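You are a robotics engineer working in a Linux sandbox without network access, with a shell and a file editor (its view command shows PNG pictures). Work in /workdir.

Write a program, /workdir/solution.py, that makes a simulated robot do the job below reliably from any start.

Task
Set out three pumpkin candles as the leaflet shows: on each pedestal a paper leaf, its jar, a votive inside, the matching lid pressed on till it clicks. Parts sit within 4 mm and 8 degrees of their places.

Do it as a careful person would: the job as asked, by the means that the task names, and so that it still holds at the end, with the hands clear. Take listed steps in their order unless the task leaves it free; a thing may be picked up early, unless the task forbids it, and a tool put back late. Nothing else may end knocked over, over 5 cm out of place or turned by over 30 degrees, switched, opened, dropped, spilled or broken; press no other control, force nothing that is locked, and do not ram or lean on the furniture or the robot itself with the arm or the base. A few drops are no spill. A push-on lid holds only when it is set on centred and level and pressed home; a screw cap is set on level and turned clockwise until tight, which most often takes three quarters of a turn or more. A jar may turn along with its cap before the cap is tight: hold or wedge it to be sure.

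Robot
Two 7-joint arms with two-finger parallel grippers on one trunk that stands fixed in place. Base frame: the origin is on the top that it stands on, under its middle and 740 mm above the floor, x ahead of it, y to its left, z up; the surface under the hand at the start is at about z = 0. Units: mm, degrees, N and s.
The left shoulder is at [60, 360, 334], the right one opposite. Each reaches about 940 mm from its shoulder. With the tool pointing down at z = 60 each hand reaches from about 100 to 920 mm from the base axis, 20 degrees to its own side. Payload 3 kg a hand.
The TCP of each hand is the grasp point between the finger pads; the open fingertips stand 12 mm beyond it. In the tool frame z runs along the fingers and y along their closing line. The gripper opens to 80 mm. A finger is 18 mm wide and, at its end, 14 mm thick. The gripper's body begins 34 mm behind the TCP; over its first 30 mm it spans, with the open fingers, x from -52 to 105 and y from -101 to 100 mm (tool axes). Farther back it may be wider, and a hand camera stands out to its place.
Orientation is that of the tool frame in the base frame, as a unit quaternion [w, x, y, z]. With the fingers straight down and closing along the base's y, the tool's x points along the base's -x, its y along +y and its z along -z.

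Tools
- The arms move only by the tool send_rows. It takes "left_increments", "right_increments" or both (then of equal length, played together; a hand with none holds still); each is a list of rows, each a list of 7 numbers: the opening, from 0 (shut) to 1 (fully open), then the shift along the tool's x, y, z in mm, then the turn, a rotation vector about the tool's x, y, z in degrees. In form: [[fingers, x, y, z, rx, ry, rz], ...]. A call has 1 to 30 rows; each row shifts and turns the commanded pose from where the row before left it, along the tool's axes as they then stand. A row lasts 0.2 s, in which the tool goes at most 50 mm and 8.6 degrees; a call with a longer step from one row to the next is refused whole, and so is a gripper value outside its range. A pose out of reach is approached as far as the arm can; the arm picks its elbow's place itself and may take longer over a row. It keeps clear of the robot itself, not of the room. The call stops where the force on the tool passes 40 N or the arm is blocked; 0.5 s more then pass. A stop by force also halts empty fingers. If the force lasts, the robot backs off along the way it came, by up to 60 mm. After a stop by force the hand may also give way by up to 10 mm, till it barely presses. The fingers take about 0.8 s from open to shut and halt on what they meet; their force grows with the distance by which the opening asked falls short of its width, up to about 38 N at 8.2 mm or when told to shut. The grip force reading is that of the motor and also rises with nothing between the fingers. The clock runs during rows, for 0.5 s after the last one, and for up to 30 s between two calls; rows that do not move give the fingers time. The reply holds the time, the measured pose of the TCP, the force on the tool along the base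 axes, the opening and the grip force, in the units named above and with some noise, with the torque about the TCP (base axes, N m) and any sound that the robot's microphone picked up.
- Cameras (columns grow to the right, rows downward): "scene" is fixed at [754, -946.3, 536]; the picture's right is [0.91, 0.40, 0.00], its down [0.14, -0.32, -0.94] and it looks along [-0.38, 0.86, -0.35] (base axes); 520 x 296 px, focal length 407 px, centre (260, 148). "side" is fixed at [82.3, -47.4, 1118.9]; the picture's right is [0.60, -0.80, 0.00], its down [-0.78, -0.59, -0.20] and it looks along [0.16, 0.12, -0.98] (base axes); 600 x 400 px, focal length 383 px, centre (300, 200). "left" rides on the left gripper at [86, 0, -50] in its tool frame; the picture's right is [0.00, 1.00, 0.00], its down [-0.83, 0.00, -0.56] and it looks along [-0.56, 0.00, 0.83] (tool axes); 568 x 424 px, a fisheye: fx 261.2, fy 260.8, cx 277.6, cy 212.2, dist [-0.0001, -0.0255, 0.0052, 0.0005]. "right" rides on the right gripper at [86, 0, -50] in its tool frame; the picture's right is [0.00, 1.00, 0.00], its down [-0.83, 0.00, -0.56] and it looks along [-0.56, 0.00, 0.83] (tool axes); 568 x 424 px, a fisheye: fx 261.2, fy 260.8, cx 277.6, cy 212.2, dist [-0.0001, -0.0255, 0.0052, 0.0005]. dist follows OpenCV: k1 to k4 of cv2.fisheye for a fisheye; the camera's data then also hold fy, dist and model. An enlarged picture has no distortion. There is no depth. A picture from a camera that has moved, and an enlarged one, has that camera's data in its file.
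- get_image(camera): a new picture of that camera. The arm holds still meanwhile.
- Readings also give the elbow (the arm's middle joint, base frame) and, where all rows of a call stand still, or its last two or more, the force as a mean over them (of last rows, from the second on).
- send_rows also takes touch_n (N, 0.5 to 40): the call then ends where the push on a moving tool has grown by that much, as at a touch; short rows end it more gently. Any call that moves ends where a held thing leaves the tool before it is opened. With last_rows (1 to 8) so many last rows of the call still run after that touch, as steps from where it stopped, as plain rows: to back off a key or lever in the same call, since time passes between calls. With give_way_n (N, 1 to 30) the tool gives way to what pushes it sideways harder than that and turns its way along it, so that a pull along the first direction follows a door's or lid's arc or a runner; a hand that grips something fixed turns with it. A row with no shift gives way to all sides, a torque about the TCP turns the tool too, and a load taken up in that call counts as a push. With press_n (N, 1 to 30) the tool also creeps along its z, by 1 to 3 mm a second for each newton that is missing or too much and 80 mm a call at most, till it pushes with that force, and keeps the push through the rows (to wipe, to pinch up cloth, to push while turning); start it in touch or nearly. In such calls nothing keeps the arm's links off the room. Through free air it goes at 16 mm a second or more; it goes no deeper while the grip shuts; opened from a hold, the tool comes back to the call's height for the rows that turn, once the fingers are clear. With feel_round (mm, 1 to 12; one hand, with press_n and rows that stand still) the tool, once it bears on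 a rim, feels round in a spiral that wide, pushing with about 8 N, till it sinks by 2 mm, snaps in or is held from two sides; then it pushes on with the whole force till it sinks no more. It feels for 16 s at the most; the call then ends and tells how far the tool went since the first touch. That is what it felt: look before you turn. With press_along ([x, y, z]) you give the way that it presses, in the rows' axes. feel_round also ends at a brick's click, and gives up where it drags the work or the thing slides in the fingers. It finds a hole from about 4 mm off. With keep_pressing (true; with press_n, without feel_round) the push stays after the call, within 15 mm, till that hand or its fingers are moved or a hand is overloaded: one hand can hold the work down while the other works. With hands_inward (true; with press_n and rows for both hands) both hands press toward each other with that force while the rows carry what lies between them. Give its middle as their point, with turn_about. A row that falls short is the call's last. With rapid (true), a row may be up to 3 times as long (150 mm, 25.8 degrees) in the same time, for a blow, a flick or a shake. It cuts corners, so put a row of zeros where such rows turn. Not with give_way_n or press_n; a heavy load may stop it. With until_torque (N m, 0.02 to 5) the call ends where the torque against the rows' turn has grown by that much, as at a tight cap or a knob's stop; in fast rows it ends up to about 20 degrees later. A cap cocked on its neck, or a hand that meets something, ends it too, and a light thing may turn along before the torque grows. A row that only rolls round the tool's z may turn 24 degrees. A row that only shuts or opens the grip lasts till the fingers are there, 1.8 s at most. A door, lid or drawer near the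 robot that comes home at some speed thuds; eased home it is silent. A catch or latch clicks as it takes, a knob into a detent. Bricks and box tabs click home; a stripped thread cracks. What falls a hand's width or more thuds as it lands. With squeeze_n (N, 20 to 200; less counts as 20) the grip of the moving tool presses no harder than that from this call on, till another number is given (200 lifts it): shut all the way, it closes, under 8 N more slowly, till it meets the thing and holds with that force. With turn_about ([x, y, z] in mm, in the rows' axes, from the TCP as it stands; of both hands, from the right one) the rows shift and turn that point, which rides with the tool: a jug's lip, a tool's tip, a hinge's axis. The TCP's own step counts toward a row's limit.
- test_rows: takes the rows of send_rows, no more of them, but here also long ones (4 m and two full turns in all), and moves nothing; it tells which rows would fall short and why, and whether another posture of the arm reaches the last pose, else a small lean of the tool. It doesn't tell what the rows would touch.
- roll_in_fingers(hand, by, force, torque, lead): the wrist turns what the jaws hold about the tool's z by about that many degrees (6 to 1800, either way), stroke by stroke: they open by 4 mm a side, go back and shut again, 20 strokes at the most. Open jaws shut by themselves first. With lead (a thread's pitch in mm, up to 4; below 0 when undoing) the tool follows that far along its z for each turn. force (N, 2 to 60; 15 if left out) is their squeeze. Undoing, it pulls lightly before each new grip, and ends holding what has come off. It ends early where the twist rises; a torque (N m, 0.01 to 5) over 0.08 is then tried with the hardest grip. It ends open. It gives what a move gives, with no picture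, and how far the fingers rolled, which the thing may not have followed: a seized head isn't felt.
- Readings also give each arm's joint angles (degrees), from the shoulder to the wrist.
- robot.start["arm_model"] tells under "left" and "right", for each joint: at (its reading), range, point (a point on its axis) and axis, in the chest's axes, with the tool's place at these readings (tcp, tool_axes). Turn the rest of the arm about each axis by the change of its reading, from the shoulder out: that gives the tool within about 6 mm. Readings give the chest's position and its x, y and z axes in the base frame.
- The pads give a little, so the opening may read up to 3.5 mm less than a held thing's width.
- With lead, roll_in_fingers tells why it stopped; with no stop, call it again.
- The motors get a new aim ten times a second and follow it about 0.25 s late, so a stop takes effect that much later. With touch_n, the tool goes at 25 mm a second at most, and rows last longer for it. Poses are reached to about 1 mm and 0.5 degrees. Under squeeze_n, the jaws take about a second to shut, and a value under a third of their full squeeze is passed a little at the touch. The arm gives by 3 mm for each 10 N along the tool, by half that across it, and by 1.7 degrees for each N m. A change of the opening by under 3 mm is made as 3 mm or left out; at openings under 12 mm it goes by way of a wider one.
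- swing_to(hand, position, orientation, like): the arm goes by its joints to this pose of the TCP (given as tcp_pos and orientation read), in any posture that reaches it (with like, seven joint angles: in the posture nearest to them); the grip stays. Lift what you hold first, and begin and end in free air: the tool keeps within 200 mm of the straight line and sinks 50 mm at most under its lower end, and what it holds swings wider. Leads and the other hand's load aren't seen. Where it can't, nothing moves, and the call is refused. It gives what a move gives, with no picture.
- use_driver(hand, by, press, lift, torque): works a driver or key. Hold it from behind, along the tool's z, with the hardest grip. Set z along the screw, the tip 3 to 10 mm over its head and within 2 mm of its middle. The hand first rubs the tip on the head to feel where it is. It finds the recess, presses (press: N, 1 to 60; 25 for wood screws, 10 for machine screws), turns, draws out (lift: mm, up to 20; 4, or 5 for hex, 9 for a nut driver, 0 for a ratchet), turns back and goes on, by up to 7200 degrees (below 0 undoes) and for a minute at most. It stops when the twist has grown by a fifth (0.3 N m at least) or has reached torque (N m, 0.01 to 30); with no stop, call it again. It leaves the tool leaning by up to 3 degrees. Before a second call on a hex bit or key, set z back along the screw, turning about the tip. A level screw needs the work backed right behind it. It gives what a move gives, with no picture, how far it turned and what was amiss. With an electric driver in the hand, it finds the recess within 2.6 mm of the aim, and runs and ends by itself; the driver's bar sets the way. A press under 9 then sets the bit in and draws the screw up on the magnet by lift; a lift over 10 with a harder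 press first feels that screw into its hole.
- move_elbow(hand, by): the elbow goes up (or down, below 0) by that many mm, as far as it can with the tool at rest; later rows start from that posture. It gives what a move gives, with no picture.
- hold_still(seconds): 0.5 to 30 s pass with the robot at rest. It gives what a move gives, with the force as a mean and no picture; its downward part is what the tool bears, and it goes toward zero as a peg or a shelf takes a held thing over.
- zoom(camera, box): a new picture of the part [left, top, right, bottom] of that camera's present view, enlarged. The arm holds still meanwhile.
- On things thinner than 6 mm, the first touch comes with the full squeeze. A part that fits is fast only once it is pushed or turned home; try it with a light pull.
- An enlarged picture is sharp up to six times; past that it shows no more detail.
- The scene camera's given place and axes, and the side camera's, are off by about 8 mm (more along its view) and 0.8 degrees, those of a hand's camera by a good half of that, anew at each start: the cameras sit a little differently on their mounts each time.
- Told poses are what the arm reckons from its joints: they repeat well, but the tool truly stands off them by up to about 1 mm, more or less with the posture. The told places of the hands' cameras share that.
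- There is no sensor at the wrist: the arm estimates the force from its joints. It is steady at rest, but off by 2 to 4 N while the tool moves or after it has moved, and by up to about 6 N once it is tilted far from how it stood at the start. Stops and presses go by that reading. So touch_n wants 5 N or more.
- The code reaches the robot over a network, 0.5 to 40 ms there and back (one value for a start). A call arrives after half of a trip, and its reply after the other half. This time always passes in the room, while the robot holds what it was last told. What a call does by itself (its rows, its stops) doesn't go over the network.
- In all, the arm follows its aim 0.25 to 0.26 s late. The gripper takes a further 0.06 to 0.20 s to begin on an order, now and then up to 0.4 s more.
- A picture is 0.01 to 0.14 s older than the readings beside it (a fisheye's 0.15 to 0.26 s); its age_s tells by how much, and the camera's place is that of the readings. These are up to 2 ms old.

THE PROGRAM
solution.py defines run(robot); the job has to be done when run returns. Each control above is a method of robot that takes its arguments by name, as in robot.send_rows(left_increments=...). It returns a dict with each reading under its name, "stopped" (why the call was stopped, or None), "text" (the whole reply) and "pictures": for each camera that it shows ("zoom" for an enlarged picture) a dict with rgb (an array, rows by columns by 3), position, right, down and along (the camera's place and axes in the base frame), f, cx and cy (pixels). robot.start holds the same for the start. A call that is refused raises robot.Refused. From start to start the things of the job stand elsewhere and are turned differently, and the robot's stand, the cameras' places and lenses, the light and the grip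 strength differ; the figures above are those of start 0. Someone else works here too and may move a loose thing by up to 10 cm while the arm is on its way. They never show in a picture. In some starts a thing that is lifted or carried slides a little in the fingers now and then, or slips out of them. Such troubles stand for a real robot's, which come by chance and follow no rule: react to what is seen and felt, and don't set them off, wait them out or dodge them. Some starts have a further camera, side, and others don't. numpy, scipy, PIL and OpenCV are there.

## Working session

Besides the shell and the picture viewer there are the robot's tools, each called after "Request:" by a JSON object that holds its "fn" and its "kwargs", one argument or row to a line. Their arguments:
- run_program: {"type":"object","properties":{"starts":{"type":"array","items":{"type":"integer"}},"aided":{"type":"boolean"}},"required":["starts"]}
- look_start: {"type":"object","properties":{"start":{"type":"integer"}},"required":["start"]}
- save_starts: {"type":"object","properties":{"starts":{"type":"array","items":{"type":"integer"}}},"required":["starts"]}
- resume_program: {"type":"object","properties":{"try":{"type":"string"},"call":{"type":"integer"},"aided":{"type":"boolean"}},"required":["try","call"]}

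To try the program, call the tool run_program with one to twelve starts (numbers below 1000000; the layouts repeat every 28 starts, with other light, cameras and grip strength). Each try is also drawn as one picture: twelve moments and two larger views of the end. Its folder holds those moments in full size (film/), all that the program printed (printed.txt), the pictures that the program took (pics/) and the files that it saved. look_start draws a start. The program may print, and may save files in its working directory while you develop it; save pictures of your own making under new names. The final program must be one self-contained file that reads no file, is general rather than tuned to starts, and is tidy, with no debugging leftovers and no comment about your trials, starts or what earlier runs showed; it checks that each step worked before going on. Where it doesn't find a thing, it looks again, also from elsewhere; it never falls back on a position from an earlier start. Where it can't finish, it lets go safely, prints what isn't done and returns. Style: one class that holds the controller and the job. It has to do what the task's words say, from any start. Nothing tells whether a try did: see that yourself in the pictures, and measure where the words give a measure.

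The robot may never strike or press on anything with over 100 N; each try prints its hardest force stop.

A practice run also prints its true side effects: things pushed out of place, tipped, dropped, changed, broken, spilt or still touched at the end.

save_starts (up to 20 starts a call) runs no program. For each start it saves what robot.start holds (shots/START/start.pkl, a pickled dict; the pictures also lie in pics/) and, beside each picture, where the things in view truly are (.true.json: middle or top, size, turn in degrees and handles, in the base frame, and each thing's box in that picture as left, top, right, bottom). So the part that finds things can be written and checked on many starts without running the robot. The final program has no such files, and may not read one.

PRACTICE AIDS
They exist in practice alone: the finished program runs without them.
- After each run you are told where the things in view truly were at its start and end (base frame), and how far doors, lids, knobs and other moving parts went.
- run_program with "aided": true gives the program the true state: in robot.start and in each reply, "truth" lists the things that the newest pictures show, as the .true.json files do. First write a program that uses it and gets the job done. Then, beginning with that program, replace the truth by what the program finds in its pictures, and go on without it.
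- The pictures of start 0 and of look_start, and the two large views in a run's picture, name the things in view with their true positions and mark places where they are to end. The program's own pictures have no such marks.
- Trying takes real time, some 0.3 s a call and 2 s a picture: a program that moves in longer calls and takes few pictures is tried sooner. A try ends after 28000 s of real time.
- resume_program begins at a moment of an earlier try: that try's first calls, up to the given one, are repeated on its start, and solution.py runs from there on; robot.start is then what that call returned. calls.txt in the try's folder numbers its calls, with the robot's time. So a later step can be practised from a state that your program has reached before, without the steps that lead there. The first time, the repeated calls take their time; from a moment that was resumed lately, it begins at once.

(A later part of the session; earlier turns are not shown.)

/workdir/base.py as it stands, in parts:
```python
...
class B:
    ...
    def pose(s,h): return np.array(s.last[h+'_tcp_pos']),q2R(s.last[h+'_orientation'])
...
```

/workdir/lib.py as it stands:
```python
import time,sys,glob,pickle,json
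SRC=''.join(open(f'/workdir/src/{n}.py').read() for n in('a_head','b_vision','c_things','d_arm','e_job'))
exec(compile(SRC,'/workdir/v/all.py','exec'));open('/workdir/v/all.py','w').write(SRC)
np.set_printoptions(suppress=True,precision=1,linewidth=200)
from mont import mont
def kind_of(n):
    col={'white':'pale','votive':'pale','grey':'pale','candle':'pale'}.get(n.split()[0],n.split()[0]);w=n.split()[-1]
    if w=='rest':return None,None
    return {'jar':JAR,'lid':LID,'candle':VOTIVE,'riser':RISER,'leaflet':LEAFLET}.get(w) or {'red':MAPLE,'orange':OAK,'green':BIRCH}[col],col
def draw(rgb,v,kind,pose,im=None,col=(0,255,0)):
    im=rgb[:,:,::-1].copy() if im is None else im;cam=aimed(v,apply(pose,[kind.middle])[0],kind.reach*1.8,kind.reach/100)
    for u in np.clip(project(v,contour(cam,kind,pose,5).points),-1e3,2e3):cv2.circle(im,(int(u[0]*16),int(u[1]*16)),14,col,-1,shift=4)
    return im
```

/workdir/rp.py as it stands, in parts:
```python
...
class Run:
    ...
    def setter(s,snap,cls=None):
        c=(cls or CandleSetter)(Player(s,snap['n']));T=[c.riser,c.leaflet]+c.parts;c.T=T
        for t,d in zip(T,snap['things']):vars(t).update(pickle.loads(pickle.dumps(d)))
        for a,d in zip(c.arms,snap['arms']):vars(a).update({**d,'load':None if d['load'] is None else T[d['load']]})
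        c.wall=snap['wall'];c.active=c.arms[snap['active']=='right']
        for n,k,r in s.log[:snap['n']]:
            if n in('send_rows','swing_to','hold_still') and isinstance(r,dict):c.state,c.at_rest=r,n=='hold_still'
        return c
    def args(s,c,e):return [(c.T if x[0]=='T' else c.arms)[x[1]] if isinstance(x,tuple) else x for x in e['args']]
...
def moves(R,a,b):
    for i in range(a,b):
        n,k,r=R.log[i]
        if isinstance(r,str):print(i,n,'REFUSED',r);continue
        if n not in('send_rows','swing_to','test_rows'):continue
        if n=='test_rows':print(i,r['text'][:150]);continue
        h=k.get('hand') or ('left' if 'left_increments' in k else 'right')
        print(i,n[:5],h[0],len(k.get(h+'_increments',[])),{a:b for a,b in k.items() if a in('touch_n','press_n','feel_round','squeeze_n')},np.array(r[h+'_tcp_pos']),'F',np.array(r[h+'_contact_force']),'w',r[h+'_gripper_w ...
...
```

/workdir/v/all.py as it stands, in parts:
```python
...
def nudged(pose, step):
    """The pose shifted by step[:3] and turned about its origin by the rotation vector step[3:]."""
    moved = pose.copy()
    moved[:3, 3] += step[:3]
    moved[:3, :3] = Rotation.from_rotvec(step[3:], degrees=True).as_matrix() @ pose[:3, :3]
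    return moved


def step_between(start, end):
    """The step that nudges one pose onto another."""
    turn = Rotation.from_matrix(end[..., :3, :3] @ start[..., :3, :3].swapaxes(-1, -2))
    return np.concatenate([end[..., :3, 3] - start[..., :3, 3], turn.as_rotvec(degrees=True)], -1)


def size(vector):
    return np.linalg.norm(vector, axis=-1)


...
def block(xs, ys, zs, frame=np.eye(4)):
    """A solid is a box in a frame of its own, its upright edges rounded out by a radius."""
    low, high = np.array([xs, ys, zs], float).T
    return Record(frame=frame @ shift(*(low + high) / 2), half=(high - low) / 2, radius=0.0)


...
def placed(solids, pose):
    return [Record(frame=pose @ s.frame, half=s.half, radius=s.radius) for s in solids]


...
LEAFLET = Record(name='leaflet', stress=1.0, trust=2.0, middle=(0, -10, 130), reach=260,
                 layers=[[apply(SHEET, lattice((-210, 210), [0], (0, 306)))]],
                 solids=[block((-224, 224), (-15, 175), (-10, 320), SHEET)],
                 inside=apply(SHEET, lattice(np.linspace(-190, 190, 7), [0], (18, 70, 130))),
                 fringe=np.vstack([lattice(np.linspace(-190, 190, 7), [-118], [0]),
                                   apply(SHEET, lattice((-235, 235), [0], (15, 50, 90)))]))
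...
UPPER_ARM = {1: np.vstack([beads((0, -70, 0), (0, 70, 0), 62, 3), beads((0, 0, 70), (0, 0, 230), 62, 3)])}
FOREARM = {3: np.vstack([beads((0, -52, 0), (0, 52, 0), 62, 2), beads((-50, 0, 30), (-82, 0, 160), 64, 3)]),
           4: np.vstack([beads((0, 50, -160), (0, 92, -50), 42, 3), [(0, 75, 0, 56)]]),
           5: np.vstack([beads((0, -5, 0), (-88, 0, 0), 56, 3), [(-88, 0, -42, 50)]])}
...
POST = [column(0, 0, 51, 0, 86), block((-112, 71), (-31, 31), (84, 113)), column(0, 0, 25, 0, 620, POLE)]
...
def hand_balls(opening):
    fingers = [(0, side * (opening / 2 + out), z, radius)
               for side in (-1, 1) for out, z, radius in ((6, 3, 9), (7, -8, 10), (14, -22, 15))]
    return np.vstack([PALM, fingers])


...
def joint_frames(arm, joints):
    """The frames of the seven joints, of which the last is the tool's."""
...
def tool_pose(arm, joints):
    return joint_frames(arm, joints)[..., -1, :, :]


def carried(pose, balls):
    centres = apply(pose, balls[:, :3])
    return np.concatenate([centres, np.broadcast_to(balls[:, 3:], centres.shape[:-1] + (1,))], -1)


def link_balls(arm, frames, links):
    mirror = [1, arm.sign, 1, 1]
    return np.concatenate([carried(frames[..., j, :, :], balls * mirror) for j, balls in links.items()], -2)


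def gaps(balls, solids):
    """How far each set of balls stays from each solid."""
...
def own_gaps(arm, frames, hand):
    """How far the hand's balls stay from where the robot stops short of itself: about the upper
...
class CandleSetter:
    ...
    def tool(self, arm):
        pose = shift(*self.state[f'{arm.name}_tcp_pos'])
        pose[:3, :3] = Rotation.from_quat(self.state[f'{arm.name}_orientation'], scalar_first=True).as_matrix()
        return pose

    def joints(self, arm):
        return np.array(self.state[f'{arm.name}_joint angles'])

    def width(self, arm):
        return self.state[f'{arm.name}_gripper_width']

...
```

```bash
cd /workdir && python - <<'E'
from rp import *
R=Run('029_start206');moves(R,190,225)
e=[e for e in R.events if e['name']=='drag'][0];c=R.setter(e['before']);arm=c.arms[0];p=R.args(c,e)[0];print(p.pose[:3].round(1))
def show(i,q):
    fr=joint_frames(arm,np.array([q]));h=carried(fr[:,-1],hand_balls(31));F=link_balls(arm,fr,FOREARM)
    print(i,np.round(q),fr[0,-1,:3,3].round(),'x',fr[0,-1,:3,0],'z',fr[0,-1,:3,2],'own',own_gaps(arm,fr,h)[0].round(),'post',gaps(h,POST).round(),gaps(F,POST).round(),'F-base',(np.hypot(F[0,:,0]-60,F[0,:,1]-360)-F[0,:,3])[5:].round(),'wrist',fr[0,5,:3,3].round())
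for i in(135,136,141,142,143,148,149,154,158,164,170,176):
    n,k,r=R.log[i]
    if n=='swing_to':show(str(i)+' goal',k['like'])
    if isinstance(r,dict):show(str(i)+' is  ',r['left_joint angles'])
E
```

```text
190 swing r 0 {} [353.4 137.5 195.9] F [-0.3 -2.4  2.5] w 31.4  
191 swing r 0 {} [ 10.  138.3 104.3] F [-0.6 -0.9 -2. ] w 31.4  
192 swing r 0 {} [ 39.9 166.3 115.1] F [-1.6 -1.6 -0.2] w 31.4  
195 right hand would fall short: row 5 (row 5: the arm would meet the robot's body; short by 5.0 mm and 0.0 degrees; no clear posture reaches the last pos
196 send_ r 1 {} [ 39.8 166.3 115. ] F [-1.6 -1.6 -0.2] w 31.4  
197 swing r 0 {} [ 22.5 174.4 118.9] F [-1.2 -0.5 -0.3] w 31.4  
198 swing r 0 {} [ 56.2 171.  114.1] F [-1.2 -1.9 -1.7] w 31.4  
201 every row is in reach
202 send_ r 3 {'touch_n': 12} [ 55.2 198.5  61.3] F [-1.1 -3.5  0.9] w 31.4  
203 send_ r 2 {'touch_n': 8} [ 54.8 199.   38.3] F [-0.6 -2.2 -1.3] w 31.4  
204 send_ r 8 {'touch_n': 6} [ 55.2 199.2  27. ] F [-1.7 -1.   1.5] w 31.4 stopped in row 6 (right hand): the force on the tool changed by as much as was asked; the commanded pose now lies on the row's line, as far along as the tool got 
205 send_ r 7 {'press_n': 7} [ 40.9 174.3  25. ] F [1.3 3.2 6.9] w 30.8  
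206 send_ r 5 {} [ 40.4 143.8 105.3] F [-0.7 -0.7 -1.8] w 31.4  
209 swing r 0 {} [513.3  37.9 274.3] F [-1.2 -1.9  2.1] w 31.4  
210 swing r 0 {} [ 578.1 -355.5  455.8] F [-0.4 -1.3 -0.6] w 31.4  
211 swing r 0 {} [ 355.1 -524.2  557.6] F [-0.6 -0.7 -2.1] w 31.4  
212 swing r 0 {} [ 346.8 -359.4  670.3] F [-0.9 -1.   0.3] w 31.4  
213 send_ l 1 {} [347.5 360.3 670.3] F [ 1.1 -0.2 -1.2] w 31.0  
214 swing l 0 {} [345.1 135.7 348.9] F [ 0.2  0.  -0.7] w 31.0  
215 swing l 0 {} [ 90.7 189.5 105. ] F [-0.1 -0.6  0. ] w 31.0  
218 every row is in reach
219 send_ l 3 {'touch_n': 12} [ 78.  234.9  71.2] F [-0.1 -0.8 -1.8] w 31.0  
220 send_ l 2 {'touch_n': 8} [ 77.7 235.1  47.1] F [ 0.1 -0.4 -1.3] w 31.0  
221 send_ l 2 {'touch_n': 8} [ 77.8 235.3  40.1] F [ 0.3  0.3 -0.4] w 31.0  
222 send_ l 1 {'squeeze_n': 20} [ 77.9 235.1  40.6] F [0.1 0.1 1. ] w 3.4  
223 send_ l 6 {} [ 92.6 187.  104.5] F [-0.4 -0.6 -2.2] w 3.2  
224 swing l 0 {} [ 90.5 218.  152.2] F [-0.1 -0.4 -2.2] w 3.2  
[[ -0.5   0.8  -0.2  57.3]
 [ -0.9  -0.5  -0.  201.1]
 [ -0.1   0.2   1.    7.7]]
135 goal [  5.   4.  61. 139. -59. 127.   2.] [345. 184. 359.] x [-0.6  0.1  0.8] z [0.3 0.9 0.2] own [136. 477.] post [[100. 100. 100.]] [[100. 100. 152.]] F-base [224. 246. 268. 296. 347. 358. 369. 402.] wrist [227.  -3. 400.]
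135 is   [  4.   4.  62. 139. -59. 127.   2.] [345. 184. 359.] x [-0.6  0.1  0.8] z [0.3 0.9 0.2] own [135. 477.] post [[100. 100. 100.]] [[100. 100. 152.]] F-base [224. 246. 268. 296. 347. 357. 369. 402.] wrist [227.  -3. 400.]
136 goal [  7.  44.  73. 163. -76. 135.  11.] [250. 204. 183.] x [-0.1  0.   1. ] z [0.9 0.4 0.1] own [80. 83.] post [[54. 42. 44.]] [[44. 33. 27.]] F-base [164. 142. 130. 143. 211. 202. 192. 219.] wrist [ 66.  97. 257.]
141 is   [ 37.  15.  51. 165. -68. 106.   2.] [250. 203. 183.] x [-0.1  0.   1. ] z [0.9 0.4 0.1] own [102.  83.] post [[54. 42. 44.]] [[44. 33. 27.]] F-base [148. 135. 124. 130. 199. 195. 192. 218.] wrist [ 59. 110. 258.]
142 goal [ 29.  87.  83. 161. -79. 129.  30.] [ -3. 167.  99.] x [0.7 0.2 0.7] z [ 0.7  0.1 -0.7] own [ 74. 127.] post [[38. 32. 37.]] [[100. 100.  41.]] F-base [177. 152. 142. 164. 232. 236. 244. 275.] wrist [-92. 121. 300.]
142 is   [ 29.  83.  84. 161. -78. 126.  30.] [ -3. 167.  99.] x [0.7 0.2 0.7] z [ 0.7  0.1 -0.7] own [ 75. 126.] post [[38. 32. 37.]] [[100. 100.  42.]] F-base [176. 151. 141. 162. 230. 235. 244. 275.] wrist [-92. 123. 300.]
143 goal [ 17.  81.  83. 165. -73. 112.  13.] [ -7. 202.  92.] x [0.8 0.1 0.6] z [ 0.5  0.3 -0.8] own [70. 76.] post [[42. 50. 56.]] [[100. 100.  35.]] F-base [163. 135. 124. 144. 209. 217. 231. 261.] wrist [-44. 121. 299.]
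148 is   [ 25.  98.  82. 161. -81. 137.  29.] [ -2. 175.  97.] x [0.7 0.2 0.7] z [ 0.7  0.1 -0.7] own [ 74. 115.] post [[36. 36. 41.]] [[162. 100.  35.]] F-base [173. 149. 140. 162. 230. 234. 241. 272.] wrist [-82. 117. 299.]
149 goal [ 12.  72.  87. 165. -70. 108.  39.] [ 21. 181. 103.] x [0.5 0.6 0.6] z [ 0.5  0.3 -0.8] own [ 52. 102.] post [[59. 51. 43.]] [[100. 100.  26.]] F-base [162. 136. 127. 148. 213. 222. 236. 266.] wrist [-20. 108. 312.]
154 is   [ 24.  99.  82. 161. -81. 137.  31.] [ -0. 175.  97.] x [0.7 0.2 0.7] z [ 0.7  0.2 -0.7] own [ 71. 121.] post [[36. 36. 39.]] [[161. 100.  30.]] F-base [173. 149. 140. 162. 230. 234. 241. 272.] wrist [-77. 114. 299.]
158 goal [ 13.  73.  85. 163. -75. 129.  30.] [ 97. 166. 123.] x [0.4 0.4 0.8] z [ 0.8  0.3 -0.5] own [56. 55.] post [[52. 43. 40.]] [[110. 100.  20.]] F-base [168. 142. 133. 153. 220. 222. 225. 258.] wrist [-21. 100. 303.]
164 goal [ 18.  62.  88. 163. -84. 125.  21.] [ 98. 105. 140.] x [0.4 0.4 0.8] z [ 0.9  0.  -0.5] own [ 80. 175.] post [[42. 32.  5.]] [[100. 100.  21.]] F-base [163. 140. 131. 152. 224. 230. 238. 264.] wrist [-45. 106. 313.]
170 goal [ 15.  25.  74. 166. -69. 113.  31.] [227. 199. 178.] x [-0.2  0.4  0.9] z [ 0.9  0.4 -0. ] own [57. 73.] post [[64. 55. 39.]] [[59. 48. 25.]] F-base [141. 128. 119. 130. 197. 193. 190. 219.] wrist [ 41. 112. 271.]
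176 goal [ 11.  20.  46. 150. -40. 123.  17.] [256. 291. 233.] x [-0.3 -0.2  0.9] z [0.1 1.  0.2] own [ 78. 122.] post [[100. 100. 100.]] [[100. 133. 100.]] F-base [225. 230. 239. 248. 289. 280. 271. 310.] wrist [242.  71. 276.]
176 is   [ 11.  20.  46. 150. -40. 123.  17.] [256. 291. 232.] x [-0.3 -0.2  0.9] z [0.1 1.  0.2] own [ 78. 123.] post [[100. 100. 100.]] [[100. 134. 100.]] F-base [225. 231. 240. 249. 289. 280. 271. 311.] wrist [243.  71. 276.]
```

```bash
cd /workdir && cat > t_swing.py <<'E'
from rp import *
rows=[];N=0
for d in sorted(glob.glob('runs/01[3457]*')+glob.glob('runs/02[5-79]*')+glob.glob('runs/0[3-9]*')):
    try:R=Run(d)
    except Exception:continue
    if not R.events or 'staged' not in R.events[0]['before']['things'][2]:continue
    c=R.setter(R.events[0]['before'])
    for i,(n,k,r) in enumerate(R.log):
        if n=='swing_to':
            arm=c.arms[k['hand']=='right'];q=np.linspace(c.joints(arm),k['like'],8);fr=joint_frames(arm,q);h=carried(fr[:,-1],hand_balls(c.width(arm)));F=link_balls(arm,fr,FOREARM);N+=1
            fp=gaps(F,POST).min(1);hp=gaps(h,POST).min(1);own=own_gaps(arm,fr,h);bad=isinstance(r,str)
            dq=0 if bad else np.abs(np.array(r[arm.name+'_joint angles'])-k['like']).max()
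            if bad or fp[-1]<50 or hp[-1]<35 or dq>25:rows.append((not bad,fp[-1],f"{d[5:]} {i} {arm.name[0]} Fpost {fp[0]:.0f}>{fp.min():.0f}>{fp[-1]:.0f} Hpost {hp[0]:.0f}>{hp.min():.0f}>{hp[-1]:.0f} own {own[0].round()}>{own.min(0).round()}>{own[-1].round()} tcp {fr[-1,-1,:3,3].round()} dq {dq:.0f}"))
        if n in('send_rows','swing_to','hold_still') and isinstance(r,dict):c.state=r
print(N)
for r in sorted(rows):print(r[0],r[2])
E
python t_swing.py > /tmp/sw.txt; wc -l /tmp/sw.txt; head -70 /tmp/sw.txt
```

```text
177 /tmp/sw.txt
6421
False 015_start43 180 l Fpost 100>-0>-0 Hpost 267>31>32 own [183. 507.]>[ 36. 171.]>[ 36. 171.] tcp [ 56. 164. 157.] dq 0
False 014_start99 215 l Fpost 100>3>3 Hpost 270>32>33 own [184. 506.]>[ 38. 165.]>[ 38. 165.] tcp [ 56. 166. 157.] dq 0
False 015_start32 223 l Fpost 100>10>10 Hpost 100>42>42 own [220. 613.]>[210. 366.]>[210. 366.] tcp [ 59. -43. 357.] dq 0
False 029_start206 158 l Fpost 30>18>20 Hpost 36>32>40 own [ 71. 120.]>[56. 55.]>[56. 55.] tcp [ 97. 166. 123.] dq 0
False 029_start206 164 l Fpost 30>20>21 Hpost 36>5>5 own [ 71. 120.]>[ 71. 115.]>[ 80. 175.] tcp [ 98. 105. 140.] dq 0
False 029_start206 170 l Fpost 30>25>25 Hpost 36>33>39 own [ 71. 121.]>[57. -9.]>[57. 73.] tcp [227. 199. 178.] dq 0
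False 029_start206 149 l Fpost 35>24>26 Hpost 36>36>43 own [ 74. 115.]>[ 52. 102.]>[ 52. 102.] tcp [ 21. 181. 103.] dq 0
False 029_start206 136 l Fpost 152>18>27 Hpost 237>28>42 own [135. 477.]>[80. 83.]>[80. 83.] tcp [250. 204. 183.] dq 0
False 029_start206 143 l Fpost 42>34>35 Hpost 32>32>42 own [ 75. 126.]>[70. 76.]>[70. 76.] tcp [ -7. 202.  92.] dq 0
False 017_start122 138 l Fpost 10>-2>38 Hpost 45>45>98 own [ 33. 161.]>[ 33. 161.]>[200. 365.] tcp [192.   4. 251.] dq 0
False 013_start66 137 l Fpost 15>2>41 Hpost 47>47>99 own [ 37. 156.]>[ 37. 156.]>[203. 361.] tcp [195.   6. 245.] dq 0
False 017_start47 281 l Fpost 8>0>79 Hpost 9>9>74 own [ 69. 166.]>[ 69. 166.]>[200. 461.] tcp [213.  65. 164.] dq 0
False 015_start47 266 l Fpost 8>-0>79 Hpost 9>9>74 own [ 67. 164.]>[ 67. 164.]>[201. 461.] tcp [214.  65. 164.] dq 0
False 013_start79 104 l Fpost 100>100>100 Hpost 100>100>100 own [450.  55.]>[450.  52.]>[453.  62.] tcp [ 252. -342.  152.] dq 0
False 013_start79 64 l Fpost 100>100>100 Hpost 100>100>100 own [ 421. 1049.]>[421.  63.]>[449.  63.] tcp [ 252. -341.  203.] dq 0
False 013_start79 70 l Fpost 100>100>100 Hpost 100>100>100 own [446.  61.]>[446.  53.]>[453.  63.] tcp [ 252. -341.  153.] dq 0
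False 013_start79 90 l Fpost 100>100>100 Hpost 100>100>100 own [396.  96.]>[396.  56.]>[453.  56.] tcp [ 250. -340.  152.] dq 0
False 014_start85 129 l Fpost 100>100>100 Hpost 100>100>100 own [ 41. 224.]>[ 41. 224.]>[ 95. 339.] tcp [329. 277. 169.] dq 0
False 014_start93 107 l Fpost 100>100>100 Hpost 100>100>100 own [115. 459.]>[ 95. 393.]>[ 95. 393.] tcp [152. 636. 126.] dq 0
False 015_start43 120 l Fpost 100>100>100 Hpost 100>100>100 own [ 56. 123.]>[ 56. 123.]>[135. 546.] tcp [332. 567. 210.] dq 0
False 015_start43 224 r Fpost 100>100>100 Hpost 100>100>100 own [450. 476.]>[444. 109.]>[444. 109.] tcp [267. 315. 179.] dq 0
False 015_start52 114 l Fpost 100>100>100 Hpost 100>100>100 own [ 62. 316.]>[ 62. 316.]>[106. 408.] tcp [345. 365. 182.] dq 0
False 017_start122 358 l Fpost 100>100>100 Hpost 100>100>100 own [453. 387.]>[410. 217.]>[410. 225.] tcp [ 325. -268.  221.] dq 0
False 017_start135 64 l Fpost 100>100>100 Hpost 100>100>100 own [ 424. 1055.]>[424.  64.]>[453.  64.] tcp [ 253. -343.  151.] dq 0
False 025_start150 450 l Fpost 100>100>100 Hpost 100>100>100 own [453. 391.]>[410. 219.]>[410. 226.] tcp [ 326. -270.  222.] dq 0
False 025_start167 133 l Fpost 100>100>100 Hpost 100>100>100 own [ 86. 437.]>[ 86. 437.]>[275. 948.] tcp [483. 649. 348.] dq 0
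False 026_start168 118 l Fpost 100>100>100 Hpost 100>100>100 own [110. 418.]>[ 99. 418.]>[105. 479.] tcp [246. 597. 192.] dq 0
False 026_start168 124 l Fpost 100>100>100 Hpost 100>100>100 own [103. 478.]>[103. 467.]>[176. 505.] tcp [401. 423. 172.] dq 0
False 026_start168 130 l Fpost 100>100>100 Hpost 100>100>100 own [143. 506.]>[137. 353.]>[169. 475.] tcp [342. 127. 181.] dq 0
False 026_start171 119 l Fpost 100>100>100 Hpost 100>100>100 own [101. 410.]>[ 22. 227.]>[ 22. 227.] tcp [293. 185. 182.] dq 0
False 026_start178 410 l Fpost 100>100>100 Hpost 100>100>100 own [453. 390.]>[410. 222.]>[410. 231.] tcp [ 327. -270.  222.] dq 0
False 027_start186 118 l Fpost 100>100>100 Hpost 100>100>100 own [ 46. 252.]>[ 41. 252.]>[ 61. 298.] tcp [304. 388. 197.] dq 0
False 027_start194 141 l Fpost 100>100>100 Hpost 100>100>100 own [ 51. 280.]>[ 51. 277.]>[ 88. 360.] tcp [313. 327. 169.] dq 0
False 027_start194 147 l Fpost 100>100>100 Hpost 100>100>100 own [ 86. 360.]>[ 86. 360.]>[171. 500.] tcp [363. 184. 407.] dq 0
False 027_start194 153 l Fpost 50>23>100 Hpost 100>100>100 own [162. 501.]>[134. 400.]>[156. 500.] tcp [363. 184. 187.] dq 0
False 029_start205 134 l Fpost 100>100>100 Hpost 100>100>100 own [118. 462.]>[ 95. 394.]>[ 95. 394.] tcp [153. 636. 128.] dq 0
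False 029_start206 501 l Fpost 100>100>100 Hpost 100>100>100 own [453. 387.]>[411. 211.]>[411. 221.] tcp [ 323. -269.  222.] dq 0
False 029_start224 146 l Fpost 100>100>100 Hpost 100>100>100 own [ 87. 357.]>[ 87. 357.]>[111. 465.] tcp [351. 437. 214.] dq 0
False 029_start224 152 l Fpost 100>100>100 Hpost 100>100>100 own [100. 467.]>[100. 462.]>[184. 655.] tcp [442. 488. 203.] dq 0
False 029_start224 158 l Fpost 100>100>100 Hpost 100>100>100 own [173. 656.]>[172. 621.]>[251. 688.] tcp [516. 316. 321.] dq 0
False 029_start224 164 l Fpost 74>74>100 Hpost 100>100>100 own [202. 685.]>[178. 535.]>[216. 556.] tcp [455. 197. 345.] dq 0
False 029_start224 170 l Fpost 46>29>100 Hpost 100>100>100 own [161. 558.]>[145. 266.]>[171. 472.] tcp [341. 126. 182.] dq 0
True 015_start47 257 l Fpost 100>4>5 Hpost 282>10>10 own [194. 586.]>[ 69. 164.]>[ 69. 164.] tcp [ 58. 166. 107.] dq 1
True 025_start159 306 l Fpost 16>6>6 Hpost 27>10>10 own [ 81. 164.]>[ 81. 164.]>[107. 164.] tcp [ 59. 166. 107.] dq 4
True 017_start47 272 l Fpost 100>4>6 Hpost 283>10>10 own [194. 589.]>[ 69. 164.]>[ 69. 164.] tcp [ 59. 166. 107.] dq 4
True 017_start122 128 l Fpost 100>8>8 Hpost 303>11>11 own [189. 577.]>[ 66. 158.]>[ 66. 158.] tcp [112. 176. 113.] dq 3
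True 015_start43 186 l Fpost 3>3>8 Hpost 32>11>11 own [ 40. 172.]>[ 40. 170.]>[ 66. 171.] tcp [ 56. 164. 107.] dq 6
True 029_start215 295 r Fpost 100>8>8 Hpost 157>27>27 own [182. 625.]>[182.  69.]>[302.  69.] tcp [ 43. 185. 117.] dq 2
True 017_start131 276 l Fpost 100>9>9 Hpost 292>10>10 own [220. 577.]>[107. 164.]>[107. 164.] tcp [ 60. 166. 107.] dq 7
True 014_start99 221 l Fpost 5>5>9 Hpost 33>11>11 own [ 40. 164.]>[ 40. 164.]>[ 68. 165.] tcp [ 56. 166. 107.] dq 1
True 025_start150 163 r Fpost 100>9>9 Hpost 128>44>58 own [316. 337.]>[312.  62.]>[312.  62.] tcp [ 54. 177. 118.] dq 0
True 014_start103 469 l Fpost 100>10>10 Hpost 292>9>9 own [218. 578.]>[105. 168.]>[105. 168.] tcp [ 60. 165. 107.] dq 2
True 013_start75 474 l Fpost 100>10>10 Hpost 292>9>9 own [214. 581.]>[ 99. 166.]>[ 99. 166.] tcp [ 59. 165. 107.] dq 3
True 029_start206 192 r Fpost 32>10>10 Hpost 14>14>57 own [240. 145.]>[240.  88.]>[285.  88.] tcp [ 40. 166. 115.] dq 1
True 025_start150 195 l Fpost 100>10>10 Hpost 340>6>6 own [207. 560.]>[ 78. 138.]>[ 78. 138.] tcp [ 81. 187. 109.] dq 2
True 014_start93 299 r Fpost 100>11>11 Hpost 228>14>14 own [308. 575.]>[249. 185.]>[249. 237.] tcp [ 38. 101. 126.] dq 0
True 017_start122 137 l Fpost 6>6>11 Hpost 11>11>44 own [ 67. 159.]>[ 34. 159.]>[ 34. 159.] tcp [112. 175. 233.] dq 1
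True 013_start66 127 l Fpost 100>11>11 Hpost 304>12>12 own [193. 572.]>[ 71. 155.]>[ 71. 155.] tcp [112. 176. 114.] dq 5
True 013_start66 136 l Fpost 9>9>13 Hpost 11>11>47 own [ 71. 156.]>[ 35. 156.]>[ 35. 156.] tcp [110. 176. 234.] dq 2
True 025_start159 315 l Fpost 7>7>15 Hpost 9>9>28 own [107. 166.]>[ 82. 166.]>[ 82. 166.] tcp [ 59. 165. 157.] dq 1
True 013_start75 464 r Fpost 100>17>17 Hpost 281>24>24 own [292. 844.]>[287.  60.]>[287.  60.] tcp [ 51. 180. 117.] dq 1
True 014_start103 459 r Fpost 100>17>17 Hpost 299>25>25 own [293. 851.]>[292.  55.]>[292.  55.] tcp [ 51. 181. 117.] dq 0
True 025_start159 305 l Fpost 100>17>17 Hpost 287>27>27 own [210. 506.]>[ 81. 164.]>[ 81. 164.] tcp [ 59. 166. 157.] dq 3
True 015_start47 247 r Fpost 79>17>17 Hpost 72>25>25 own [252. 245.]>[252.  60.]>[287.  60.] tcp [ 51. 179. 117.] dq 3
True 017_start47 262 r Fpost 100>17>17 Hpost 83>25>25 own [216. 333.]>[216.  58.]>[260.  58.] tcp [ 51. 180. 117.] dq 1
True 015_start43 195 l Fpost 6>5>18 Hpost 11>11>63 own [ 65. 171.]>[ 37. 171.]>[ 47. 171.] tcp [ 54. 164. 328.] dq 0
True 025_start159 295 r Fpost 100>18>18 Hpost 129>26>26 own [205. 371.]>[205.  57.]>[261.  57.] tcp [ 52. 181. 117.] dq 1
True 025_start150 185 r Fpost 100>18>18 Hpost 107>22>22 own [268. 108.]>[207.  74.]>[207.  86.] tcp [ 79. 192. 115.] dq 1
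True 017_start131 265 r Fpost 91>19>19 Hpost 68>27>27 own [213. 319.]>[213.  53.]>[266.  53.] tcp [ 52. 182. 117.] dq 1
```

```bash
cd /workdir && awk '$NF>12' /tmp/sw.txt | head -30; cat > t_swing2.py <<'E'
from rp import *
out=[];sh=[]
for d in sorted(glob.glob('runs/01[3457]*')+glob.glob('runs/02[5-79]*')+glob.glob('runs/0[3-9]*')):
    try:R=Run(d)
    except Exception:continue
    if not R.events or 'staged' not in R.events[0]['before']['things'][2]:continue
    c=R.setter(R.events[0]['before'])
    for i,(n,k,r) in enumerate(R.log):
        if n=='swing_to' and isinstance(r,str):
            arm=c.arms[k['hand']=='right'];s=c.state;c.state=R.log[i+5][2] if isinstance(R.log[i+5][2],dict) and 'time_s' in R.log[i+5][2] else s
            out.append(f"{size(step_between(c.tool(arm),tool_pose(arm,np.array(k['like'])))):.0f}/{np.abs(c.joints(arm)-k['like']).max():.0f}");c.state=s
        if n in('send_rows','swing_to','hold_still') and isinstance(r,dict):
            if n=='send_rows' and not r['stopped'] and 'press_n' not in k:
                arm=c.arms['right_increments' in k];T=c.tool(arm)
                for row in k[arm.name+'_increments']:T=T@nudged(np.eye(4),np.array(row[1:],float))
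                c.state=r;e=size(step_between(c.tool(arm),T))
                if e>3:sh.append(f"{d[5:]}#{i}:{e:.0f}{'t' if 'touch_n' in k else ''}")
            c.state=r
print(' '.join(out));print(' '.join(sh))
E
python t_swing2.py
```

```text
6421
True 013_start60 331 l Fpost 100>100>100 Hpost 100>100>100 own [205. 619.]>[205. 619.]>[298. 886.] tcp [410. 659. 368.] dq 33
True 013_start60 336 l Fpost 100>100>100 Hpost 100>100>100 own [254. 652.]>[254. 652.]>[336. 971.] tcp [489. 606. 391.] dq 39
True 013_start60 338 l Fpost 100>100>100 Hpost 100>100>100 own [255. 656.]>[255. 656.]>[308. 899.] tcp [455. 621. 372.] dq 36
True 013_start60 340 l Fpost 100>100>100 Hpost 100>100>100 own [255. 658.]>[255. 658.]>[308. 900.] tcp [458. 617. 370.] dq 37
True 013_start60 342 l Fpost 100>100>100 Hpost 100>100>100 own [255. 659.]>[255. 659.]>[309. 900.] tcp [460. 615. 370.] dq 37
True 013_start60 344 l Fpost 100>100>100 Hpost 100>100>100 own [255. 659.]>[255. 659.]>[337. 976.] tcp [502. 589. 387.] dq 38
True 013_start60 346 l Fpost 100>100>100 Hpost 100>100>100 own [257. 665.]>[257. 665.]>[339. 981.] tcp [508. 582. 385.] dq 38
True 026_start170 89 l Fpost 100>100>100 Hpost 100>100>100 own [284. 798.]>[255. 757.]>[255. 757.] tcp [391.  62. 168.] dq 30
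True 026_start170 92 l Fpost 100>100>100 Hpost 100>100>100 own [281. 755.]>[255. 755.]>[255. 757.] tcp [391.  62. 168.] dq 30
True 026_start171 106 l Fpost 100>100>100 Hpost 100>100>100 own [201. 538.]>[173. 462.]>[173. 462.] tcp [306. 580. 124.] dq 35
True 026_start180 192 l Fpost 100>100>100 Hpost 100>100>100 own [201. 541.]>[108. 170.]>[108. 170.] tcp [231. 457. 107.] dq 28
True 027_start184 371 r Fpost 100>100>100 Hpost 100>100>100 own [298. 889.]>[298. 718.]>[313. 718.] tcp [344.  56. 244.] dq 46
0/2 0/19 0/18 1/19 1/22 1/20 1/20 1/2 1/11 0/18 1/6 1/50 1/62 1/14 1/5 1/8 1/19 1/70 1/7 1/56 0/17 1/81 1/133 0/7 1/6 1/5 1/50 0/121 0/120 0/17 0/30 32/25 34/29 103/25 131/37 248/74 1/3 0/19 1/54 1/98 0/115 1/132
013_start60#1:101 013_start60#418:8 013_start60#458:5 013_start66#1:106 013_start66#376:8 013_start66#403:8 013_start66#431:7 013_start75#1:163 013_start75#70:7t 013_start75#597:6 013_start75#647:8 013_start79#1:165 013_start79#442:5 013_start79#467:5 013_start79#494:6 014_start103#1:112 014_start103#769:7 014_start106#1:140 014_start106#507:5 014_start106#532:9 014_start106#557:6 014_start106#582:7 014_start108#1:100 014_start108#356:7 014_start108#381:9 014_start85#1:161 014_start85#368:10 014_start85#395:6 014_start85#422:6 014_start88#1:147 014_start88#256:8 014_start88#284:6 014_start89#1:93 014_start89#356:6 014_start89#384:8 014_start89#410:10 014_start93#1:159 014_start93#322:9 014_start93#352:6 014_start93#379:8 014_start99#1:67 014_start99#468:5 014_start99#523:6 015_start108#1:100 015_start108#353:10 015_start108#379:6 015_start108#410:6 015_start32#1:141 015_start32#497:11 015_start32#524:7 015_start43#1:66 015_start43#376:7 015_start43#402:10 015_start43#432:8 015_start47#1:85 015_start47#61:3t 015_start47#268:19 015_start47#481:5 015_start47#514:5 015_start47#584:8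 015_start50#1:122 015_start50#362:8 015_start50#388:5 015_start50#414:7 015_start52#1:146 015_start52#341:9 015_start52#368:7 015_start52#399:6 017_start116#1:137 017_start116#368:6 017_start116#413:6 017_start116#442:6 017_start122#1:142 017_start122#114:4 017_start122#340:5 017_start122#373:9 017_start122#403:7 017_start131#1:90 017_start131#438:9 017_start131#469:5 017_start131#523:10 017_start135#1:93 017_start135#135:4 017_start135#364:5 017_start135#392:6 017_start135#422:5 017_start32#1:141 017_start32#366:10 017_start32#393:8 017_start32#422:6 017_start47#1:85 017_start47#463:9 017_start47#494:6 017_start47#550:10 025_start141#1:168 025_start141#353:8 025_start141#381:6 025_start141#409:6 025_start150#1:155 025_start150#171:4 025_start150#432:5 025_start150#465:9 025_start150#498:7 025_start159#1:131 025_start159#470:9 025_start159#504:6 025_start159#561:9 025_start162#1:141 025_start162#387:9 025_start162#413:8 025_start162#441:7 025_start163#1:112 025_start163#378:5 025_start163#406:5 025_start163#436:4 025_start167#1:121 025_start167#375:10 025_start167#402:7 025_start167#430:9 026_start168#1:82 026_start168#379:10 026_start168#405:7 026_start168#452:8 026_start170#1:84 026_start170#101:4t 026_start170#359:9 026_start170#389:7 026_start170#416:6 026_start171#1:137 026_start171#323:6 026_start171#350:6 026_start171#381:9 026_start174#1:166 026_start174#310:7 026_start174#340:5 026_start174#367:6 026_start175#1:78 026_start175#411:6 026_start175#438:6 026_start175#471:7 026_start176#1:70 026_start176#315:9 026_start176#345:6 026_start176#374:7 026_start178#1:158 026_start178#392:5 026_start178#425:10 026_start178#459:7 026_start179#1:107 026_start179#325:9 026_start179#354:7 026_start179#381:7 026_start180#1:149 026_start180#340:11 026_start180#366:8 026_start180#393:9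 026_start191#1:73 026_start191#121:4 026_start191#134:5 026_start191#350:5 026_start191#378:5 026_start191#408:5 027_start181#1:111 027_start181#326:11 027_start181#355:7 027_start181#385:9 027_start182#1:154 027_start182#317:5 027_start182#344:6 027_start182#372:6 027_start184#1:75 027_start184#308:8 027_start184#353:6 027_start184#381:7 027_start185#1:140 027_start185#344:12 027_start185#374:7 027_start185#404:9 027_start186#1:162 027_start186#331:4 027_start186#360:8 027_start186#388:9 027_start188#1:64 027_start188#351:9 027_start188#379:8 027_start189#1:71 027_start189#312:9 027_start189#339:6 027_start189#366:8 027_start193#1:82 027_start193#408:9 027_start193#439:6 027_start193#466:7 027_start194#1:76 027_start194#354:9 027_start194#398:6 027_start194#427:6 027_start200#1:82 027_start200#367:9 027_start200#395:7 027_start200#424:6 029_start201#1:135 029_start201#315:7 029_start201#344:9 029_start201#371:7 029_start205#1:140 029_start205#366:10 029_start205#414:6 029_start205#441:8 029_start206#1:69 029_start206#145:9 029_start206#146:16 029_start206#147:24 029_start206#148:32 029_start206#150:26 029_start206#151:24 029_start206#152:26 029_start206#153:31 029_start206#154:34 029_start206#159:22 029_start206#160:43 029_start206#161:63 029_start206#162:84 029_start206#163:103 029_start206#165:107 029_start206#166:112 029_start206#167:117 029_start206#168:124 029_start206#169:131 029_start206#171:146 029_start206#172:168 029_start206#173:194 029_start206#174:221 029_start206#175:248 029_start206#206:4 029_start206#483:6 029_start206#516:10 029_start206#549:7 029_start211#1:60 029_start211#384:5 029_start211#411:8 029_start211#441:7 029_start213#1:120 029_start213#350:12 029_start213#379:6 029_start213#408:9 029_start215#1:93 029_start215#488:8 029_start215#522:4 029_start215#578:9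 029_start216#1:66 029_start216#59:24t 029_start216#60:30t 029_start216#70:21t 029_start216#71:28t 029_start216#353:11 029_start216#384:7 029_start216#413:9 029_start221#1:122 029_start221#349:10 029_start221#379:7 029_start221#406:7 029_start224#1:142 029_start224#376:9 029_start224#402:5 029_start224#432:7 029_start228#1:111 029_start228#327:8 029_start228#355:6 029_start228#384:6
```

```bash
cd /workdir && cat > t_wall.py <<'E'
from rp import *
for d in sorted(glob.glob('runs/02[5-79]*')+glob.glob('runs/0[3-9]*')):
    try:R=Run(d)
    except Exception:continue
    if not R.events:continue
    c=R.setter(R.events[-1]['after']);o=[]
    S=[block((-2000,2000),(c.wall,2000),(-500,2000))]+placed(LEAFLET.solids,c.leaflet.pose)
    for arm in c.arms:
        I=[i for i,(n,k,r) in enumerate(R.log) if n in('send_rows','swing_to') and isinstance(r,dict)]
        q=np.array([R.log[i][2][arm.name+'_joint angles'] for i in I]);fr=joint_frames(arm,q)
        g=gaps(link_balls(arm,fr,{**UPPER_ARM,**FOREARM}),S)
        for k,nm_ in enumerate(('wall','leaflet')):
            if g[:,k].min()<20:o.append(f"{arm.name[0]} {nm_} {g[:,k].min():.0f} #{I[g[:,k].argmin()]}")
    if o:print(d[5:],round(c.wall),o)
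E
python t_wall.py; python - <<'E'
import os;os.chdir('/workdir')
from rp import *
R=Run('029_start224')
for i in range(144,182):
    n,k,r=R.log[i]
    if n=='swing_to':print(i,'goal',np.round(k['like']),'REFUSED' if isinstance(r,str) else np.round(r['left_joint angles']),np.round(R.log[i-1][2].get('left_joint angles',0)) if isinstance(R.log[i-1][2],dict) else '')
E
```

```text
025_start163 542 ['r leaflet 16 #422']
025_start167 838 ['l leaflet 17 #61']
026_start176 794 ['l leaflet 16 #119']
026_start191 534 ['r leaflet 12 #394']
029_start205 890 ['l leaflet 19 #87']
029_start206 546 ['l leaflet 11 #237']
029_start215 878 ['l leaflet 15 #86']
145 goal [  37.   29. -101.  149.   49.  103.    4.] [  37.   29. -101.  149.   49.  102.    4.] [  19.   36. -102.  165.   54.   79.    1.]
146 goal [ 35.  -0. -70. 143.  29.  90. -11.] REFUSED [  37.   29. -101.  149.   49.  102.    4.]
152 goal [ 28. -12. -52. 147.   7.  51. -30.] REFUSED [ 54.  15. -89. 142.  37.  98. -21.]
158 goal [ 27. -26. -22. 153. -30.  30. -32.] REFUSED [  82.   26. -106.  144.   43.   64.  -58.]
164 goal [ 34. -33.  -8. 157. -51.  35. -43.] REFUSED [ 125.   48. -118.  150.   57.   44.  -92.]
170 goal [ 32. -18.  12. 166. -54.  28. -69.] REFUSED [ 149.   62. -117.  157.   52.   36. -115.]
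```

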